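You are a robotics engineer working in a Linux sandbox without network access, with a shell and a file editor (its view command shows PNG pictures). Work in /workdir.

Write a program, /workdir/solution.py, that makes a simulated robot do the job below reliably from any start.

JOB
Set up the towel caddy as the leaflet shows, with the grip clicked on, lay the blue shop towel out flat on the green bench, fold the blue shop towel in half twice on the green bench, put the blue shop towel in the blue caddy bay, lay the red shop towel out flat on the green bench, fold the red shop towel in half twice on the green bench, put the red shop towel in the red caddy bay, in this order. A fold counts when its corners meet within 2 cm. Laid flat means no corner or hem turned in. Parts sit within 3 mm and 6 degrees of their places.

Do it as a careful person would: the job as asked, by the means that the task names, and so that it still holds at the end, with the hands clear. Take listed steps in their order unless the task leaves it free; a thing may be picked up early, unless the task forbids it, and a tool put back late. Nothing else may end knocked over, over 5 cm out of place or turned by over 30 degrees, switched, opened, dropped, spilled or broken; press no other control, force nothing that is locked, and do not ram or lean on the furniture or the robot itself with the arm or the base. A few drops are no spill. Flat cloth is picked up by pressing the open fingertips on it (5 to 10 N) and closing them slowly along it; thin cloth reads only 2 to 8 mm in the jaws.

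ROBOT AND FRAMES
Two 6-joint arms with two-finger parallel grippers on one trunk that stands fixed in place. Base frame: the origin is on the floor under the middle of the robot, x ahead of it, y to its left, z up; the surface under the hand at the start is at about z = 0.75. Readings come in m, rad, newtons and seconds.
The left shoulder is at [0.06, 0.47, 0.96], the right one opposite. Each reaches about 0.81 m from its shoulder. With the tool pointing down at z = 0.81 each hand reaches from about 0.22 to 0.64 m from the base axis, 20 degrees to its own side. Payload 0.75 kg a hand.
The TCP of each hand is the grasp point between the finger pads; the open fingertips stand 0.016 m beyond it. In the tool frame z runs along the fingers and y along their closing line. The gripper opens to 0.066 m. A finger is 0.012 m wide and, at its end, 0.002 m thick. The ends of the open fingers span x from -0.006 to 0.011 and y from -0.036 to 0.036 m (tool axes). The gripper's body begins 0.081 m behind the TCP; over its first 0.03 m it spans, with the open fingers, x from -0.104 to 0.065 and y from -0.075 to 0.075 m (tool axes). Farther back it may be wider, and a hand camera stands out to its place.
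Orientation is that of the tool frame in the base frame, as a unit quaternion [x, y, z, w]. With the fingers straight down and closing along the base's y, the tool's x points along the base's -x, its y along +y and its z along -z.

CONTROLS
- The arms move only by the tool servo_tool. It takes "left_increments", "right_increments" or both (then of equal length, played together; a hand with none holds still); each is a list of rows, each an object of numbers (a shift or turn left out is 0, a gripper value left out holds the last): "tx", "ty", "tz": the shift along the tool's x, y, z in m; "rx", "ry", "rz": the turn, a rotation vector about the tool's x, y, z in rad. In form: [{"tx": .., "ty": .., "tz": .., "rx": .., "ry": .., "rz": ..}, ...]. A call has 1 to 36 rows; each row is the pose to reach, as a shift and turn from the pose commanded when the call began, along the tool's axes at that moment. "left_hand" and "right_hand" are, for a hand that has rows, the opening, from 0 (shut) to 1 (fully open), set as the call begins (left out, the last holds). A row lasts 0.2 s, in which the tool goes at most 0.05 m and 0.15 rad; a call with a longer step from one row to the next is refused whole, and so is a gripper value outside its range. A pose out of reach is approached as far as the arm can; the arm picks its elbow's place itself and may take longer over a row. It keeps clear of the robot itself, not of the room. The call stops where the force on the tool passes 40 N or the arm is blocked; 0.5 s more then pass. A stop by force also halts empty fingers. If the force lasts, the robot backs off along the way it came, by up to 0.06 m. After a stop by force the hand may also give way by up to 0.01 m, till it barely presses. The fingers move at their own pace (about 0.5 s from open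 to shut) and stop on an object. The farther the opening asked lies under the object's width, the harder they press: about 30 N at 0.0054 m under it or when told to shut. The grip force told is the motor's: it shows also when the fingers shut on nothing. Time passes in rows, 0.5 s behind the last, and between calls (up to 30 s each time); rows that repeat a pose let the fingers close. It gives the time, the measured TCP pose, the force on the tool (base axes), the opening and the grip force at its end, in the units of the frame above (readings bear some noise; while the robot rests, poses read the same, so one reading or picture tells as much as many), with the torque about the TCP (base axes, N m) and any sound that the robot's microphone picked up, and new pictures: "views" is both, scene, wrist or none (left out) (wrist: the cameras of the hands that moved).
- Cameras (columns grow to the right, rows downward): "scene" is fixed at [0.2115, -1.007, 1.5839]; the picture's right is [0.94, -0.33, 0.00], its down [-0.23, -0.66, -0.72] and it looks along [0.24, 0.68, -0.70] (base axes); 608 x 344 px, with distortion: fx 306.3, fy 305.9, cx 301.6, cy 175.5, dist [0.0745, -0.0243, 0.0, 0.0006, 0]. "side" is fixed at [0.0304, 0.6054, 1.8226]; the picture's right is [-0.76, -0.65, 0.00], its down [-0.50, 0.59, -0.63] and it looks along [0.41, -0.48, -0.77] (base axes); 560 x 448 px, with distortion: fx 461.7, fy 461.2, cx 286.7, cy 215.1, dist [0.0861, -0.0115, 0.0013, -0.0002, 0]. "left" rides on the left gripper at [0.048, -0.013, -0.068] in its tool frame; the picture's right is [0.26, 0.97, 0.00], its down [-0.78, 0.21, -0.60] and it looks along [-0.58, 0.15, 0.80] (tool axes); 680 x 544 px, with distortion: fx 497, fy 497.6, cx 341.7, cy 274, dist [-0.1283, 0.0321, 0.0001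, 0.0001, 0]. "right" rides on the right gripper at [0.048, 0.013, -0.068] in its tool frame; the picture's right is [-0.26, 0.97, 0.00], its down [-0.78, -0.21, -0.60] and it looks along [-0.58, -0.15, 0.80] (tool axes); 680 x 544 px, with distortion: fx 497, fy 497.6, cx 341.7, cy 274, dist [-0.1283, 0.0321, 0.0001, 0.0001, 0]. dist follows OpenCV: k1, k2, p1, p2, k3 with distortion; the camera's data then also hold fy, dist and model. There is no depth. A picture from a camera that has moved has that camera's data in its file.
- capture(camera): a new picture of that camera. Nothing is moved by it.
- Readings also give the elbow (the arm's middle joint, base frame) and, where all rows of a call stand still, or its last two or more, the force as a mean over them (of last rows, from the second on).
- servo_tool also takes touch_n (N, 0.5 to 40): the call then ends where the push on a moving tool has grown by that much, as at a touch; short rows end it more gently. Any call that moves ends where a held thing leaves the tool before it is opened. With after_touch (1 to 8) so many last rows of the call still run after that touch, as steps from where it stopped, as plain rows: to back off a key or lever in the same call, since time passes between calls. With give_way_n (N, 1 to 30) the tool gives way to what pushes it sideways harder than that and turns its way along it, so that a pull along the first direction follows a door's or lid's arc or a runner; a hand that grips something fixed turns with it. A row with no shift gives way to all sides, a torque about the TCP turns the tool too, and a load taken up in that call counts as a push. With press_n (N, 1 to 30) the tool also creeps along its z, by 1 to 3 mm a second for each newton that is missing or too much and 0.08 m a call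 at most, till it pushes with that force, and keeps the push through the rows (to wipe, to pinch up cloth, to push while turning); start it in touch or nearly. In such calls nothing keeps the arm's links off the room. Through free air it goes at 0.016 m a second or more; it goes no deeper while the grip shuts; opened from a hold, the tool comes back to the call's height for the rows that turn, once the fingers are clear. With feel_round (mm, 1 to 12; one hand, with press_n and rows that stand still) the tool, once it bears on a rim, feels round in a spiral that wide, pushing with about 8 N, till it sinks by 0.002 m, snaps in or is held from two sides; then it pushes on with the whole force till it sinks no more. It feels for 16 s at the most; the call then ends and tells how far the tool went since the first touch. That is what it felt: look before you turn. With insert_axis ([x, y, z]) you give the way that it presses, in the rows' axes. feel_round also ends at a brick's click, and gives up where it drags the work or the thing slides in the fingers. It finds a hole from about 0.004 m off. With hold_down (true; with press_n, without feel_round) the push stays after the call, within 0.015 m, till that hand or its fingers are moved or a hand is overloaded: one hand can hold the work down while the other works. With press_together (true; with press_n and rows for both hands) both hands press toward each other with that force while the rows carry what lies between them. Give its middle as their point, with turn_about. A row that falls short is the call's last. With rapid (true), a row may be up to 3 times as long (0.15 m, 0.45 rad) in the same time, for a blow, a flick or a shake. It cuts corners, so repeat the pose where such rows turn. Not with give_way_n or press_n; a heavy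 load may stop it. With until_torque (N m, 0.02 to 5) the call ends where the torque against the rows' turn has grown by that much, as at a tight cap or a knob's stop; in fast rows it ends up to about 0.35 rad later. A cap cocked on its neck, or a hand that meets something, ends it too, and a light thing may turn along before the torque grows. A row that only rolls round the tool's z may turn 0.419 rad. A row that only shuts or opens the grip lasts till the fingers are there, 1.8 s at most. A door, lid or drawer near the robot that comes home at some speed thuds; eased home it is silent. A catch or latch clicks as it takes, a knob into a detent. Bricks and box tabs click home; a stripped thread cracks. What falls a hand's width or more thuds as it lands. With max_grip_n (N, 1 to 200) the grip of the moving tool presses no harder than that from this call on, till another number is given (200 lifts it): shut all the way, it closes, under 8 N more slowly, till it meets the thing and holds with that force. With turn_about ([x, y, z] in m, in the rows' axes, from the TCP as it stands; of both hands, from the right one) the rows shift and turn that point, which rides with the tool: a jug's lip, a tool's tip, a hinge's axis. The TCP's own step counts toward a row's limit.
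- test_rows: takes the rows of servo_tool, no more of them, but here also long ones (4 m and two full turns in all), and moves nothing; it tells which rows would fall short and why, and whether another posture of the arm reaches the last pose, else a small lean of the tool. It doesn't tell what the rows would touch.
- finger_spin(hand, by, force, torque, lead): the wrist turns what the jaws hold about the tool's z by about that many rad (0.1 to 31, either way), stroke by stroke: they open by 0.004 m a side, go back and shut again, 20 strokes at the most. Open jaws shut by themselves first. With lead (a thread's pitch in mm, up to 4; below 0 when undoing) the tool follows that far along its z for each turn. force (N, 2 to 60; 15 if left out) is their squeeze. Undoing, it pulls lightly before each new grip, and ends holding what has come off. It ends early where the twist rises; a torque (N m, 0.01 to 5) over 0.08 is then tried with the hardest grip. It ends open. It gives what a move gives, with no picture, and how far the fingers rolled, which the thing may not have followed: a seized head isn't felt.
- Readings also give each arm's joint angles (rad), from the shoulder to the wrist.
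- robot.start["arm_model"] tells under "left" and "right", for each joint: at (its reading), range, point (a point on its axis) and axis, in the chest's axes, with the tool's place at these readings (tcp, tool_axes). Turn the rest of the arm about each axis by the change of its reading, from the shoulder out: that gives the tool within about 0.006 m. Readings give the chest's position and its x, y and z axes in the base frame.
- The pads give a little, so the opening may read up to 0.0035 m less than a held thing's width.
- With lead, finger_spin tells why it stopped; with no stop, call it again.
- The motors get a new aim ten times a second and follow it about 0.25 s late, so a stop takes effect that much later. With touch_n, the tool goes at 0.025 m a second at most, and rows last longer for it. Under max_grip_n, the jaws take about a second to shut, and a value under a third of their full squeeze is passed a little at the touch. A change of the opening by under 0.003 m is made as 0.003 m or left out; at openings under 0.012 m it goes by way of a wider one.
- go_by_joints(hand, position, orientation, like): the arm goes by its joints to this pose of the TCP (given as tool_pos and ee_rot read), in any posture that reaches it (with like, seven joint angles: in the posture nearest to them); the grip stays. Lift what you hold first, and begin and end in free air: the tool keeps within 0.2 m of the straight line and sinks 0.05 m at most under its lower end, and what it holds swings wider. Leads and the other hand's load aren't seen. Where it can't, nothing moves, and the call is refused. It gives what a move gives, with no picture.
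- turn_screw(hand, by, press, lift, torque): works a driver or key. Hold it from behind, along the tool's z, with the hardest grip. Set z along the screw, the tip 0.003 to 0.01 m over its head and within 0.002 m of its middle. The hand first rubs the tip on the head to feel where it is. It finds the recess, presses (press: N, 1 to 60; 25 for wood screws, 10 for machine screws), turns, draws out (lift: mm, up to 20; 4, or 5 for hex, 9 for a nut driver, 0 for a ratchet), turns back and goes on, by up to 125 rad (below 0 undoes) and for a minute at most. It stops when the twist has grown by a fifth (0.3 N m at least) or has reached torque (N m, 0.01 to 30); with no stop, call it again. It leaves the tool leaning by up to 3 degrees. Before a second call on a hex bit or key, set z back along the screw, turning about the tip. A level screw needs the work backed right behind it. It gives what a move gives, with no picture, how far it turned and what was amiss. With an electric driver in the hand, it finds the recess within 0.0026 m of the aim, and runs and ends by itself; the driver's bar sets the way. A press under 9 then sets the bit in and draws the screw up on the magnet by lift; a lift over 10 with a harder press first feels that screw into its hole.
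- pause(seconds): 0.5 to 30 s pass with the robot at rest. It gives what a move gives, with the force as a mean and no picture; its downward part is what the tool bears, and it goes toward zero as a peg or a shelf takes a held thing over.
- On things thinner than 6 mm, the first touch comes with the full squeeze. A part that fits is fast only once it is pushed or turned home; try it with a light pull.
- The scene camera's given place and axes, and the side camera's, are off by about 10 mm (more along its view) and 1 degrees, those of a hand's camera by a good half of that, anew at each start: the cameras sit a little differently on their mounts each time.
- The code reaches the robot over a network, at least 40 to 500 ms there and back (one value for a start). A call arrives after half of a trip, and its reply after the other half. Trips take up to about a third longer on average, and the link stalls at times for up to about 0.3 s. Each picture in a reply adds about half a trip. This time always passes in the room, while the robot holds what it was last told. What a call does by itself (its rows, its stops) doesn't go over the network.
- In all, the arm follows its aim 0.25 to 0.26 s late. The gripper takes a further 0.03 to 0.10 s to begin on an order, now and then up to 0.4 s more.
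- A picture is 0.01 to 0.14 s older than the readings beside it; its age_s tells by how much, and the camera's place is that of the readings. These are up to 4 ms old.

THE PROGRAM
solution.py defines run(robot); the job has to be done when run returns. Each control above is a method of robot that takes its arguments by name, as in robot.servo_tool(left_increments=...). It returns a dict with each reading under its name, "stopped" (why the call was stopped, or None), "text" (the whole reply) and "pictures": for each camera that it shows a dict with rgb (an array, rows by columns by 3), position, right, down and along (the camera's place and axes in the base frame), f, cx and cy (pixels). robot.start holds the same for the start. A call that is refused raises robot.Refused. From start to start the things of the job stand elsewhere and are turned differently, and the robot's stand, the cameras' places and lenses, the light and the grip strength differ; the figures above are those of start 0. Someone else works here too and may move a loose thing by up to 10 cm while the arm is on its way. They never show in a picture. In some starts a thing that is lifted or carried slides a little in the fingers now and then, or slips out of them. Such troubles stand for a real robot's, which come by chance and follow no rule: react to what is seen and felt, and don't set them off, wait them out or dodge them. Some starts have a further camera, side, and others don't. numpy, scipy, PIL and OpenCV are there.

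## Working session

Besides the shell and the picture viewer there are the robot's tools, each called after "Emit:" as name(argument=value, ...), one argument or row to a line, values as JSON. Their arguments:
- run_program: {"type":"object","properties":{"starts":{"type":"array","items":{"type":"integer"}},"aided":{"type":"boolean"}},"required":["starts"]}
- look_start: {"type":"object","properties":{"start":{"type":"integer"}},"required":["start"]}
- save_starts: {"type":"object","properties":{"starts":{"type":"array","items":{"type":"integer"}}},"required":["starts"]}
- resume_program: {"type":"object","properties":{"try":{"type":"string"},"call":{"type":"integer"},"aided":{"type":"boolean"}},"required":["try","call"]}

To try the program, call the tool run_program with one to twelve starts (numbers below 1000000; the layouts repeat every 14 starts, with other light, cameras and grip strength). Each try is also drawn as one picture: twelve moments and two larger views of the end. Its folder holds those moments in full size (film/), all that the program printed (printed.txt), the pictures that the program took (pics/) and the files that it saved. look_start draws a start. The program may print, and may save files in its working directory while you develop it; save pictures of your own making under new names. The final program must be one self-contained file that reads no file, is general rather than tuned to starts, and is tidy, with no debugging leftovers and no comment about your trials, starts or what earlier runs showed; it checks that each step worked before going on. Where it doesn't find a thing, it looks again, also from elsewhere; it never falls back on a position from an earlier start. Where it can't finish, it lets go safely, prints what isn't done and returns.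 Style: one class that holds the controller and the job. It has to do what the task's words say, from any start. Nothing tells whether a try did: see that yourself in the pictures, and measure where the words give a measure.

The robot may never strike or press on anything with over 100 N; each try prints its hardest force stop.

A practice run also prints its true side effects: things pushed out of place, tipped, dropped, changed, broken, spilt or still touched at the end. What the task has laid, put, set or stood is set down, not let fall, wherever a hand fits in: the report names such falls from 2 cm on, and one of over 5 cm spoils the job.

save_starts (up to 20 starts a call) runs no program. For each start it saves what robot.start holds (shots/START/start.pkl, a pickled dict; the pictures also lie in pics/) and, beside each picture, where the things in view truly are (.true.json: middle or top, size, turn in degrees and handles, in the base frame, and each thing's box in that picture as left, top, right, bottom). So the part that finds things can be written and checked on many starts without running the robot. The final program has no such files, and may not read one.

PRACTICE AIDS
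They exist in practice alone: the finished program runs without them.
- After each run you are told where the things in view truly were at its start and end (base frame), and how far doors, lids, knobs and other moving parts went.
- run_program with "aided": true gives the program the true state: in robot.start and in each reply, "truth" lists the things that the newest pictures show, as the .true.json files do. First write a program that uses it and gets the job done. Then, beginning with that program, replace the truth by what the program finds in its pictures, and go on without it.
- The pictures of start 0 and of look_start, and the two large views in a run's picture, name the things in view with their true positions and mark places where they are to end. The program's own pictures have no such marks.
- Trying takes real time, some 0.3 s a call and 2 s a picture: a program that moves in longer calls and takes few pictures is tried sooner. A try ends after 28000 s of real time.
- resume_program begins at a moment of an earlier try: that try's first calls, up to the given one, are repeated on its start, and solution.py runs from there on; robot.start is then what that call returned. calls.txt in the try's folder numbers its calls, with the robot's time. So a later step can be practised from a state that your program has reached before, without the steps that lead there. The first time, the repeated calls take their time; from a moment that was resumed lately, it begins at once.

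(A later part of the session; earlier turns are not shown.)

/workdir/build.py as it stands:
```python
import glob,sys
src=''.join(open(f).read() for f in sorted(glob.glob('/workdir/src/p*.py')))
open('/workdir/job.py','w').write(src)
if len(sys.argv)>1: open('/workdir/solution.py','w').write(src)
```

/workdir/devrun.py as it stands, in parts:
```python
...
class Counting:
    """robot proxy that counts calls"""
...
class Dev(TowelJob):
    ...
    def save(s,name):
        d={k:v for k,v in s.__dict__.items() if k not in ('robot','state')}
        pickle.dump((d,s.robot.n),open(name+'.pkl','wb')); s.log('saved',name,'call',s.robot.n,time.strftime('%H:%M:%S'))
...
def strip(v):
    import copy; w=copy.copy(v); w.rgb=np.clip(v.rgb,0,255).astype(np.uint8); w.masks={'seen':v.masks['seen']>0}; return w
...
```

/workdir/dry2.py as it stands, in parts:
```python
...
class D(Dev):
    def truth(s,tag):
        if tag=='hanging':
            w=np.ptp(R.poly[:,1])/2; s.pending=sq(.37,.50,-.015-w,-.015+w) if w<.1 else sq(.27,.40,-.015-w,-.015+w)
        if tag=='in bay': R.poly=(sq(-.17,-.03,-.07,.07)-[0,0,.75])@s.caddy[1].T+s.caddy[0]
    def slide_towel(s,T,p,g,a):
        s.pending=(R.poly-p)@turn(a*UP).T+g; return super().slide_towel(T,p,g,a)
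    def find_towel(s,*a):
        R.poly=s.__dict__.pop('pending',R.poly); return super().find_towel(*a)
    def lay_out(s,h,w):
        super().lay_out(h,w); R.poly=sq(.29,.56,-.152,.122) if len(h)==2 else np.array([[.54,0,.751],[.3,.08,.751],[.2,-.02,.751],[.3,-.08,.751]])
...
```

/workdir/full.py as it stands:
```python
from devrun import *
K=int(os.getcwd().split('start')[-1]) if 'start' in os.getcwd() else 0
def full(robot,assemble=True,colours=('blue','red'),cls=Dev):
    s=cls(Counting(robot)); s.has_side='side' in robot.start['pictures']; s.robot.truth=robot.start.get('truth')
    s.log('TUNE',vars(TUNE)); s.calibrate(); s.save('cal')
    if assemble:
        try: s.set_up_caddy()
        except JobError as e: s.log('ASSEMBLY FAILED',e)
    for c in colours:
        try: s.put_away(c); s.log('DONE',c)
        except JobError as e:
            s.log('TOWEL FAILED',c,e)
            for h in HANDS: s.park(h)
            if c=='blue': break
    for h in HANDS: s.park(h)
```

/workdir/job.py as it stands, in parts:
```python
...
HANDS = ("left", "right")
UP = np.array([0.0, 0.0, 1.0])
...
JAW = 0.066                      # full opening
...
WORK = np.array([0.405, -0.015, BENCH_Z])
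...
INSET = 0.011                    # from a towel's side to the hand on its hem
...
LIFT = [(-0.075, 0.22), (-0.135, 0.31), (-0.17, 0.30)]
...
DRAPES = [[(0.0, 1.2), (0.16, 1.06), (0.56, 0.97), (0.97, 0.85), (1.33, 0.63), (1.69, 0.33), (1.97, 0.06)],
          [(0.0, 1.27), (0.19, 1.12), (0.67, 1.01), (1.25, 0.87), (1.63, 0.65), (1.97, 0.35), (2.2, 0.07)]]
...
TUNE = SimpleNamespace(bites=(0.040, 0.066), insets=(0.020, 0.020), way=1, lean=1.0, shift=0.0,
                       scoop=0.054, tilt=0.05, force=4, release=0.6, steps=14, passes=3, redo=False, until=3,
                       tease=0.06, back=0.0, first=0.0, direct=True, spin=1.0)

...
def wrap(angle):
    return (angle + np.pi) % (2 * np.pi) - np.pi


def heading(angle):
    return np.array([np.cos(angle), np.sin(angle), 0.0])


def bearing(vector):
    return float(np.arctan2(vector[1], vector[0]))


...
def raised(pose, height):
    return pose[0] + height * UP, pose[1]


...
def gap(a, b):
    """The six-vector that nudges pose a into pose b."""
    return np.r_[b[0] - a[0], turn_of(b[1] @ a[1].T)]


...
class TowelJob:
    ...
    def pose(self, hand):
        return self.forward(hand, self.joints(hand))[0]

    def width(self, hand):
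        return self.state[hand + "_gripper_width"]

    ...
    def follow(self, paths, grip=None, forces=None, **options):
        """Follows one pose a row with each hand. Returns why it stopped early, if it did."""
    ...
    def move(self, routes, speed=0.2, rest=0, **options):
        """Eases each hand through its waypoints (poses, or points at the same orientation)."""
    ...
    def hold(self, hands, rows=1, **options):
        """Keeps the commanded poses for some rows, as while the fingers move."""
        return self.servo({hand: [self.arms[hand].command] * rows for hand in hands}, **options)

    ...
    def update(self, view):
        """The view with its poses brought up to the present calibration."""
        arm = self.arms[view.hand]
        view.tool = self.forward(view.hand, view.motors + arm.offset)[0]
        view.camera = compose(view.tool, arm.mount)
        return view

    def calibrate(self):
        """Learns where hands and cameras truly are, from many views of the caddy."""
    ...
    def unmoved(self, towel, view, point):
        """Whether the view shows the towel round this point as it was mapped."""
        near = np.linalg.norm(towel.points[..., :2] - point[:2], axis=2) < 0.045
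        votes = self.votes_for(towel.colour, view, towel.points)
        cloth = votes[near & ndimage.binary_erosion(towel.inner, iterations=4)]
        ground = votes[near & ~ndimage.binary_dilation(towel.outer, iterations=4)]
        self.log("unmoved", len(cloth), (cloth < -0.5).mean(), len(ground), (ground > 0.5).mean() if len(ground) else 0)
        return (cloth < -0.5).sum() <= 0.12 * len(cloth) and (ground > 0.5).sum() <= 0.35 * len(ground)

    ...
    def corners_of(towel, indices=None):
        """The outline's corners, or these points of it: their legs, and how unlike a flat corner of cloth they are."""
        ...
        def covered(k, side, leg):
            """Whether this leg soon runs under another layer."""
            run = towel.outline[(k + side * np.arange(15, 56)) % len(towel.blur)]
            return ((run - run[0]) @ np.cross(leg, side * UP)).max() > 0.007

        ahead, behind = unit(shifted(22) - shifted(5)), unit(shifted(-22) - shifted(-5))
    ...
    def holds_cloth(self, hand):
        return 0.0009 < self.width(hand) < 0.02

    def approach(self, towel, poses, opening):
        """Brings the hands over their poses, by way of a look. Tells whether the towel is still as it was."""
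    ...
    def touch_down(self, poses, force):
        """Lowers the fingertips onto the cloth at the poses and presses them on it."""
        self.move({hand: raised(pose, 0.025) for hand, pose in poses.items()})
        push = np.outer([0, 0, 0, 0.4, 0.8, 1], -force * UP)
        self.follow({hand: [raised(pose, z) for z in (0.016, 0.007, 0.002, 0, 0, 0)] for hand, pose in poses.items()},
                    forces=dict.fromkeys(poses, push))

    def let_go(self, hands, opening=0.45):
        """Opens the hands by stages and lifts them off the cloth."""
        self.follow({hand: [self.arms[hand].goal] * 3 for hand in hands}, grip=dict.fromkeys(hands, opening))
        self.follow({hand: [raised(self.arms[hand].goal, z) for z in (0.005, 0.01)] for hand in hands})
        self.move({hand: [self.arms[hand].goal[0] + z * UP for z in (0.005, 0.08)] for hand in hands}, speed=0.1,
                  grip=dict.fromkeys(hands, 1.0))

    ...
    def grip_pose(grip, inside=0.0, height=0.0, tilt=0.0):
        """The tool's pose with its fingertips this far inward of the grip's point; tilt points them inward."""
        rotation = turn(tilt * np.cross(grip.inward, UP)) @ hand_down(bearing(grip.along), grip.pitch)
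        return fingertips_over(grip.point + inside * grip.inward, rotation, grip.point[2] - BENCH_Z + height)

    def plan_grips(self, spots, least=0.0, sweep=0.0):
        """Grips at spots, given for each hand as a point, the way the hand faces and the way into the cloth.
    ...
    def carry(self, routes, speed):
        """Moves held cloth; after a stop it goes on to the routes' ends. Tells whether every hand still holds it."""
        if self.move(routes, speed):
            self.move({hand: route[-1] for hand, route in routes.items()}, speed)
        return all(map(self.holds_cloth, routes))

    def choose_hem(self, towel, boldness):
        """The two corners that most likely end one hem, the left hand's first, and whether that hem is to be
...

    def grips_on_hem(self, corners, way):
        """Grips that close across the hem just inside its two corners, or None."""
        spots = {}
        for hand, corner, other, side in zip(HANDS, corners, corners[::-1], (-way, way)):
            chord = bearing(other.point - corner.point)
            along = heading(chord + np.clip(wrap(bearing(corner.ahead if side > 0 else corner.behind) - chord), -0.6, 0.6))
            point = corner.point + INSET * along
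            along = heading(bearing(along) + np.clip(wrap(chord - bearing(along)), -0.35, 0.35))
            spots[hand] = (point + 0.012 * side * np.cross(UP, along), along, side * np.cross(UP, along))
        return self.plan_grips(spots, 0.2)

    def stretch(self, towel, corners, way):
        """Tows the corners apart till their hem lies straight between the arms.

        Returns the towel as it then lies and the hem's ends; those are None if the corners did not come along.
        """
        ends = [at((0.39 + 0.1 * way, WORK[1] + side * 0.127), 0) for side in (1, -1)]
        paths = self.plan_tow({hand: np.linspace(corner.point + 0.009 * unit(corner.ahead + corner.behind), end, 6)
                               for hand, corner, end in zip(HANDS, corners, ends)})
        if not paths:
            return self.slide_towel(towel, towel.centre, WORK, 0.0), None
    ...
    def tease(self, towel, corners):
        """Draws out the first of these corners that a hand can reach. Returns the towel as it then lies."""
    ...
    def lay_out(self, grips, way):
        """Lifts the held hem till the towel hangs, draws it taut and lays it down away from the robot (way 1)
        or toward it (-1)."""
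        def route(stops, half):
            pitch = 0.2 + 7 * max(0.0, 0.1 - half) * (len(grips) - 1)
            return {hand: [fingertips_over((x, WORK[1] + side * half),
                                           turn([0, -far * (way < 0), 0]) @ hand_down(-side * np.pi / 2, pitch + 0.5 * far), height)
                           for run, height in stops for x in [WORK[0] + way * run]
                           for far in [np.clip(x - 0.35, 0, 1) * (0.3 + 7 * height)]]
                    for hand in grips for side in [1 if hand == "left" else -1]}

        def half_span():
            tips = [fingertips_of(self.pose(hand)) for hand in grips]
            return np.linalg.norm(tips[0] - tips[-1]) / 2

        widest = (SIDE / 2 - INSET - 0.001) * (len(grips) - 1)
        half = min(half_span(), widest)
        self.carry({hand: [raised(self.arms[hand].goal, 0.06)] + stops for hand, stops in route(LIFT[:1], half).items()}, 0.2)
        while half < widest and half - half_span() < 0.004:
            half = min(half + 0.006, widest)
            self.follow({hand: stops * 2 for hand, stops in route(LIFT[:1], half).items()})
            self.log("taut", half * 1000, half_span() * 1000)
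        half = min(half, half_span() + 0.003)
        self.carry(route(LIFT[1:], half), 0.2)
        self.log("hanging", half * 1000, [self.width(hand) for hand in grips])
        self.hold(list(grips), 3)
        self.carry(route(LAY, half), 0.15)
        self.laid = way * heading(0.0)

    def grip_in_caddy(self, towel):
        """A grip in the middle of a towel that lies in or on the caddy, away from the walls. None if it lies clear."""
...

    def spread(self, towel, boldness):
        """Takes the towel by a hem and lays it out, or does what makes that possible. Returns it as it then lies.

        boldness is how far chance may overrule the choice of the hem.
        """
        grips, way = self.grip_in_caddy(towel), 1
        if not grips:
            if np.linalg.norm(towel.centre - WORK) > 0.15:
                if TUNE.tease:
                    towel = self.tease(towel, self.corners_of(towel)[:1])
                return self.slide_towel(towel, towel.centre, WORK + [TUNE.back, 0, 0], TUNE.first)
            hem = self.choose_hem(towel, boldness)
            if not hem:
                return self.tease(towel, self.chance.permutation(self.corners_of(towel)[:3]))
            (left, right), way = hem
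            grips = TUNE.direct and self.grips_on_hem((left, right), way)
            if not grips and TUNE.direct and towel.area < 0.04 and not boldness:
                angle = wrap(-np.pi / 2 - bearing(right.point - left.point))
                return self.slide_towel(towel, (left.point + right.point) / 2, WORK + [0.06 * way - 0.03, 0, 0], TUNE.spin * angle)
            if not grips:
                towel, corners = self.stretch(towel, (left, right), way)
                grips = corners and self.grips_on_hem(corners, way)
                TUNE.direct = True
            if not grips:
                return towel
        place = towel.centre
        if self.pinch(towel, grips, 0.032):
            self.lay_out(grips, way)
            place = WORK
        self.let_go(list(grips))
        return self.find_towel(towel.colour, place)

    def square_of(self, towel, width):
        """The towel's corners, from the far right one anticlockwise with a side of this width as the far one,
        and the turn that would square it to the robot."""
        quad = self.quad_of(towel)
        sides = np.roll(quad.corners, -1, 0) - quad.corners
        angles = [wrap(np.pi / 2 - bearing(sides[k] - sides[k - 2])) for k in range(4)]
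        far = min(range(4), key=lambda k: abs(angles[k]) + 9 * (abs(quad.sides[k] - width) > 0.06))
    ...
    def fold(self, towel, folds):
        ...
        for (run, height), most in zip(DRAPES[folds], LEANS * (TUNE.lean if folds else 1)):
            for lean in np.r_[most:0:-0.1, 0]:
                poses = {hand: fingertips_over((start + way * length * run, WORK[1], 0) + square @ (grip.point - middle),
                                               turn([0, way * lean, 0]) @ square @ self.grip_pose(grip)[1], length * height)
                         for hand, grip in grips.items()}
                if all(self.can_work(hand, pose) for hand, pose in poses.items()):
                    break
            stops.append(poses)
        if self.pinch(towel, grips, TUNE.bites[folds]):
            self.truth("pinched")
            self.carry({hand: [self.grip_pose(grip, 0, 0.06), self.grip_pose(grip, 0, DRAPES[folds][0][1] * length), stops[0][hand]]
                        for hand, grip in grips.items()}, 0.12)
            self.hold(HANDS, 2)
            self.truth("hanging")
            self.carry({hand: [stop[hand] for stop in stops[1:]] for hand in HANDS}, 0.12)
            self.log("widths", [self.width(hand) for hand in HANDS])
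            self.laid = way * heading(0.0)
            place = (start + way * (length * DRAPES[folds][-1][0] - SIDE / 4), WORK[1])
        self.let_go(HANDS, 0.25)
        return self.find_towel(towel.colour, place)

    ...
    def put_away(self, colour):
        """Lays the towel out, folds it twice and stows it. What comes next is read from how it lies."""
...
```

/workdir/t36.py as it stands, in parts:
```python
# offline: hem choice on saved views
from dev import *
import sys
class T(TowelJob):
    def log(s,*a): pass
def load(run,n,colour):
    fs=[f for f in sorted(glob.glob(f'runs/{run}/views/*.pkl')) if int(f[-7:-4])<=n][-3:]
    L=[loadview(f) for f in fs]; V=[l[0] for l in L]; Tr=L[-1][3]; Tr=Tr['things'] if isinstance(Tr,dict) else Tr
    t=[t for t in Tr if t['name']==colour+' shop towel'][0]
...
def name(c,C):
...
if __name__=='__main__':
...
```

```bash
cd /workdir; cat > ed.py <<'E'
def sub(f,old,new):
    f='/workdir/src/'+f+'.py'; s=open(f).read(); assert s.count(old)==1,(s.count(old),old); open(f,'w').write(s.replace(old,new))
def method(f,name,new):
    import re
    f='/workdir/src/'+f+'.py'; s=open(f).read()
    m=re.search(r'(    @staticmethod\n)?    def '+name+r'\(.*?(?=\n    def |\n    @static|\n    # ---|\n\ndef |\Z)',s,re.S); assert m,name
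    open(f,'w').write(s[:m.start()]+new.strip('\n')+'\n'+s[m.end():] if new else s[:m.start()]+s[m.end()+1:])
E
python3 - <<'E'
from ed import *
sub('p6_towel_vision','''            """Whether this leg soon runs under another layer."""
            run = towel.outline[(k + side * np.arange(15, 56)) % len(towel.blur)]
            return ((run - run[0]) @ np.cross(leg, side * UP)).max() > 0.007
''','''            """How far the outline leaves this leg outward, as it does where the leg runs under another layer."""
            run = towel.outline[(k + side * np.arange(15, 76)) % len(towel.blur)]
            return ((run - run[0]) @ np.cross(leg, side * UP)).max()
''')
sub('p6_towel_vision','(ground > 0.5).sum() <= 0.35 * len(ground)','(ground > 0.5).sum() <= 0.35 * len(ground) + 150')
method('p7_towel','grips_on_hem','''
    def grips_on_hem(self, corners, way):
        """Grips that close across the hem just inside its two corners, or None.

        Where another layer lies in the way of that, the hand closes across the corner's other leg.
        """
        spots = {}
        for hand, corner, other, side in zip(HANDS, corners, corners[::-1], (-way, way)):
            chord, legs = bearing(other.point - corner.point), {1: corner.ahead, -1: corner.behind}
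            if corner.covered[-side] > corner.covered[side] + 0.005:
                side, along = -side, legs[-side]
                point = corner.point + TUNE.edge * along
                self.log("other leg", hand, corner.covered)
            else:
                along = heading(chord + np.clip(wrap(bearing(legs[side]) - chord), -0.6, 0.6))
                point = corner.point + INSET * along
                along = heading(bearing(along) + np.clip(wrap(chord - bearing(along)), -0.35, 0.35))
            spots[hand] = (point + 0.012 * side * np.cross(UP, along), along, side * np.cross(UP, along))
        return self.plan_grips(spots, 0.2)
''')
method('p7_towel','pinch','''
    def pinch(self, towel, grips, bite, plies=1, ease=None):
        """Pinches up so many plies at each grip. Tells whether every hand holds them and no more."""
        poses, hands = {hand: self.grip_pose(grip) for hand, grip in grips.items()}, list(grips)
        if not self.approach(towel, poses, bite / JAW):
            return False
        self.touch_down(poses, 7)
        if ease:
            self.hold(hands, 2, grip=dict.fromkeys(hands, ease / JAW), max_grip_n=30)
            self.follow({hand: [raised(pose, TUNE.rise)] * 2 for hand, pose in poses.items()})
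        if self.hold(hands, 2, grip=dict.fromkeys(hands, 0.0), max_grip_n=30):
            self.hold(hands, 2, grip=dict.fromkeys(hands, 0.0))
        thickest = 0.003 + 0.002 * plies
        jammed = [hand for hand in hands if self.width(hand) > thickest]
        if jammed and bite > 0.035:
            self.log("jammed", [self.width(hand) for hand in grips])
            self.hold(jammed, 2, grip=dict.fromkeys(jammed, 0.4))
            self.hold(jammed, 2, grip=dict.fromkeys(jammed, 0.0))
        self.log("pinched", ease, [(gap(poses[hand], self.pose(hand))[:3] * 1000, self.width(hand), grips[hand].pitch) for hand in grips])
        return all(self.holds_cloth(hand) and (self.width(hand) < thickest or plies > 1) for hand in hands)
''')
sub('p7_towel','''        self.carry({hand: [raised(self.arms[hand].goal, 0.06)] + stops for hand, stops in route(LIFT[:1], half).items()}, 0.2)
''','''        start = {hand: self.pose(hand) for hand in grips}
        if not self.carry({hand: [raised(pose, 0.07)] for hand, pose in start.items()}, 0.1):
            self.log("lost early", [self.width(hand) for hand in grips])
            self.move({hand: raised(pose, 0.006) for hand, pose in start.items()}, 0.1)
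            return
        self.carry(route(LIFT[:1], half), 0.2)
''')
method('p7_towel','spread','''
    def spread(self, towel, boldness):
        """Takes the towel by a hem and lays it out, or does what makes that possible. Returns it as it then lies.

        boldness is how far chance may overrule the choice of the hem.
        """
        grips, way, plies = self.grip_in_caddy(towel), 1, 8
        if not grips:
            if np.linalg.norm(towel.centre - WORK) > 0.15:
                if TUNE.tease:
                    towel = self.tease(towel, self.corners_of(towel)[:1])
                hem = self.choose_hem(towel, 0.0)
                angle = wrap(-np.pi / 2 - bearing(hem[0][1].point - hem[0][0].point)) if hem else 0.0
                towel = self.slide_towel(towel, towel.centre, WORK, np.clip(angle, -0.8, 0.8))
                if TUNE.again:
                    hem = self.choose_hem(towel, 0.0)
                    towel = self.tease(towel, [corner for corner in hem[0] if max(corner.covered.values()) > 0.015] if hem else [])
                return towel
            hem = self.choose_hem(towel, boldness)
            if not hem:
                return self.tease(towel, self.chance.permutation(self.corners_of(towel)[:3]))
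            (left, right), way = hem
            grips, plies = self.grips_on_hem((left, right), way), 1
            if not grips and towel.area < 0.04 and not boldness:
                angle = wrap(-np.pi / 2 - bearing(right.point - left.point))
                return self.slide_towel(towel, (left.point + right.point) / 2, WORK + [0.06 * way - 0.03, 0, 0], angle)
            if not grips:
                towel, corners = self.stretch(towel, (left, right), way)
                grips = corners and self.grips_on_hem(corners, way)
            if not grips:
                return towel
        place = towel.centre
        if self.pinch(towel, grips, 0.032, plies):
            self.lay_out(grips, way)
            place = WORK
        self.let_go(list(grips))
        return self.find_towel(towel.colour, place)
''')
sub('p7_towel','''        if self.pinch(towel, grips, TUNE.bites[folds]):
            self.truth("pinched")
            self.carry({hand: [self.grip_pose(grip, 0, 0.06), self.grip_pose(grip, 0, DRAPES[folds][0][1] * length), stops[0][hand]]
                        for hand, grip in grips.items()}, 0.12)
''','''        if self.pinch(towel, grips, TUNE.bites[folds], folds + 1, TUNE.ease[folds]):
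            self.truth("pinched")
            self.carry({hand: [self.grip_pose(grip, 0, 0.06), self.grip_pose(grip, 0, DRAPES[folds][0][1] * length)]
                        for hand, grip in grips.items()}, 0.12)
            self.hold(HANDS, 2)
            self.truth("plumb")
            self.carry({hand: [stops[0][hand]] for hand in HANDS}, 0.12)
''')
sub('p0_head','tease=0.06, back=0.0, first=0.0, direct=True, spin=1.0)','tease=True, again=False, edge=0.006, ease=(None, None), rise=0.002)')
E
python3 build.py; cat dry2.py | head -40; timeout 500 python3 dry2.py 2>&1 | tail -20 | cut -c1-200; python3 t36.py 055_start45:105:red
```

```text
"""kinematic dry run of the cloth code with a drawn towel"""
import sys,os,pickle,json,shutil; sys.path.insert(0,'/workdir')
src=open('/workdir/dry.py').read().split("shutil.rmtree")[0]; ARGS=sys.argv[1:]; sys.argv=sys.argv[:1]; exec(src)
from devrun import *
for a in ARGS: exec(a)
class Dry2(Dry):
    def capture(s,camera):
        o=super().capture(camera); p=o['pictures'][camera]; o['truth']=None
        v=SimpleNamespace(lens=np.array([[p['f'],0,p['cx']],[0,p['fy'],p['cy']],[0,0,1]]),dist=np.array(p['dist']))
        im=np.zeros((544,680,3),np.uint8); im[:]=(105,120,93)
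        P=np.concatenate([np.linspace(a,b,20) for a,b in zip(s.poly,np.roll(s.poly,-1,0))])
        cv2.fillPoly(im,[np.clip(project(v,TowelJob.read_camera(p),P)*16,-50000,50000).astype(np.int32)],(55,90,128),cv2.LINE_AA,4); p['rgb']=im; return o
def sq(x0,x1,y0,y1): return np.array([[x1,y0,.751],[x1,y1,.751],[x0,y1,.751],[x0,y0,.751]])
class D(Dev):
    def truth(s,tag):
        if tag=='hanging':
            w=np.ptp(R.poly[:,1])/2; s.pending=sq(.37,.50,-.015-w,-.015+w) if w<.1 else sq(.27,.40,-.015-w,-.015+w)
        if tag=='in bay': R.poly=(sq(-.17,-.03,-.07,.07)-[0,0,.75])@s.caddy[1].T+s.caddy[0]
    def slide_towel(s,T,p,g,a):
        s.pending=(R.poly-p)@turn(a*UP).T+g; return super().slide_towel(T,p,g,a)
    def find_towel(s,*a):
        R.poly=s.__dict__.pop('pending',R.poly); return super().find_towel(*a)
    def lay_out(s,h,w):
        super().lay_out(h,w); R.poly=sq(.29,.56,-.152,.122) if len(h)==2 else np.array([[.54,0,.751],[.3,.08,.751],[.2,-.02,.751],[.3,-.08,.751]])
    def mark(s,x): pass
    def survey(s,P): return [s.view_caddy(*p) or print('NO VIEW',p) for p in P]
    def track_caddy(s,v): return True
shutil.rmtree('/tmp/dry',ignore_errors=True); os.makedirs('/tmp/dry'); os.chdir('/tmp/dry')
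for poly in ([[.38,.222],[.33,.25],[.31,.33],[.265,.32],[.27,.19],[.245,.17],[.245,.111],[.3,.111],[.35,.16]],):
    R=Dry2(); R.poly=np.c_[poly,np.full(len(poly),.751)]; s=D(Counting(R))
    for a in s.arms.values(): a.gains=np.ones(3,np.float32)
    try:
        s.caddy=(at((.417,-.388),0),turn([0,0,.07])); s.put_away('blue')
    except Exception: s.log(traceback.format_exc())
print(''.join(l[:200].rstrip()+'\n' for l in open('log.txt') if 'MISS' not in l and 'unmoved' not in l and '~^' not in l))
[135 178s] spans 137.2 137.8 30.6 [289.6, -15.1, 750.0]
[135 178s] spans 137.6 137.4 31.1 [380.6, -15.1, 750.0]
[141 185s] slide left 13 -89.8 0.012 0.0146
[151 200s] SEEN blue area 0.471 sides [274, 128, 273, 128] blur [0.0, 0.1, 0.0, 0.0] doubt [0.0, 0.0, 0.1, 0.1, 3.5] TRUE [[[320, 310, 1], [263, 245, 1], [245, 111, 1], [380, 222, 1]], 0.24, 0.808, 'm
[151 200s] STATE blue 1
[151 200s] spans 137.4 136.8 31.6 [405.0, 30.6, 750.0]
[151 200s] spans 137.5 137.5 31.1 [405.4, -60.4, 750.0]
[159 210s] pinched None [[[-3.1, 2.2, -12.3], 0.002, 0.55], [[-2.7, -2.0, -11.7], 0.002, 0.6]]
[164 221s] widths [0.002, 0.002]
[175 236s] SEEN blue area 0.225 sides [129, 129, 129, 129] blur [0.1, 0.0, 0.0, 0.0] doubt [0.0, 0.0, 0.0, 0.0, 4.5] TRUE [[[320, 310, 1], [263, 245, 1], [245, 111, 1], [380, 222, 1]], 0.24, 0.808, 'm
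[175 236s] STATE blue 2
[178 240s] stage -1.5 [133.5, 155.5, 0.0] True
[184 247s] slide right 13 -85.7 0.012 0.015
[192 258s] SEEN blue area 0.226 sides [130, 129, 130, 129] blur [0.0, 0.0, 0.0, 0.0] doubt [0.0, 0.0, 0.1, 0.1] TRUE [[[320, 310, 1], [263, 245, 1], [245, 111, 1], [380, 222, 1]], 0.24, 0.808, 'maxd',
[192 258s] STATE blue 2
[194 260s] stage -0.00826 [-0.0029, 0.0496, 0.0] True
[205 273s] swept [[[5.1, 6.8, 12.0], 0.002]]
[207 279s] width 0.002
[214 288s] SEEN blue area 0.244 sides [135, 134, 134, 134] blur [0.5, 2.1, 0.3, 2.0] doubt [0.6, 0.6, 0.6, 0.6] TRUE [[[320, 310, 1], [263, 245, 1], [245, 111, 1], [380, 222, 1]], 0.24, 0.808, 'maxd',

055_start45:105:red [('3', 0.3, 0, 0), ('0', 0.7, 0, 0), ('?', 1.6, 0, 0), ('2', 2.0, 0, 0), ('?', 2.3, 0, 0)] (['3', '0'], -1, 0.3)
```

```bash
cd /workdir
cat > solution.py <<'E'
import sys; sys.path.insert(0,'/workdir')
from full import *
class D(Dev):
    def is_stowed(s,c): return True
@guarded
def run(robot):
    i=(K-53)%12; e=[None,.020,.014,.026][i%4]; b=(i+i//4)%2
    vars(TUNE).update(ease=(e,e),lean=(1.0,1.4,1.0)[i//4],rise=(.002,.002,0.0)[i//4],tease=not b,again=bool(b),passes=2,steps=12)
    s=D(Counting(robot)); s.has_side='side' in robot.start['pictures']; s.robot.truth=robot.start.get('truth')
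    s.log('TUNE',vars(TUNE)); s.calibrate(); s.save('cal')
    for c in ('blue','red'):
        TUNE.until=3 if c=='blue' else 2
        try: s.put_away(c); s.log('DONE',c)
        except JobError as e: s.log('TOWEL FAILED',c,e); break
E
```

```text
(no output)
```

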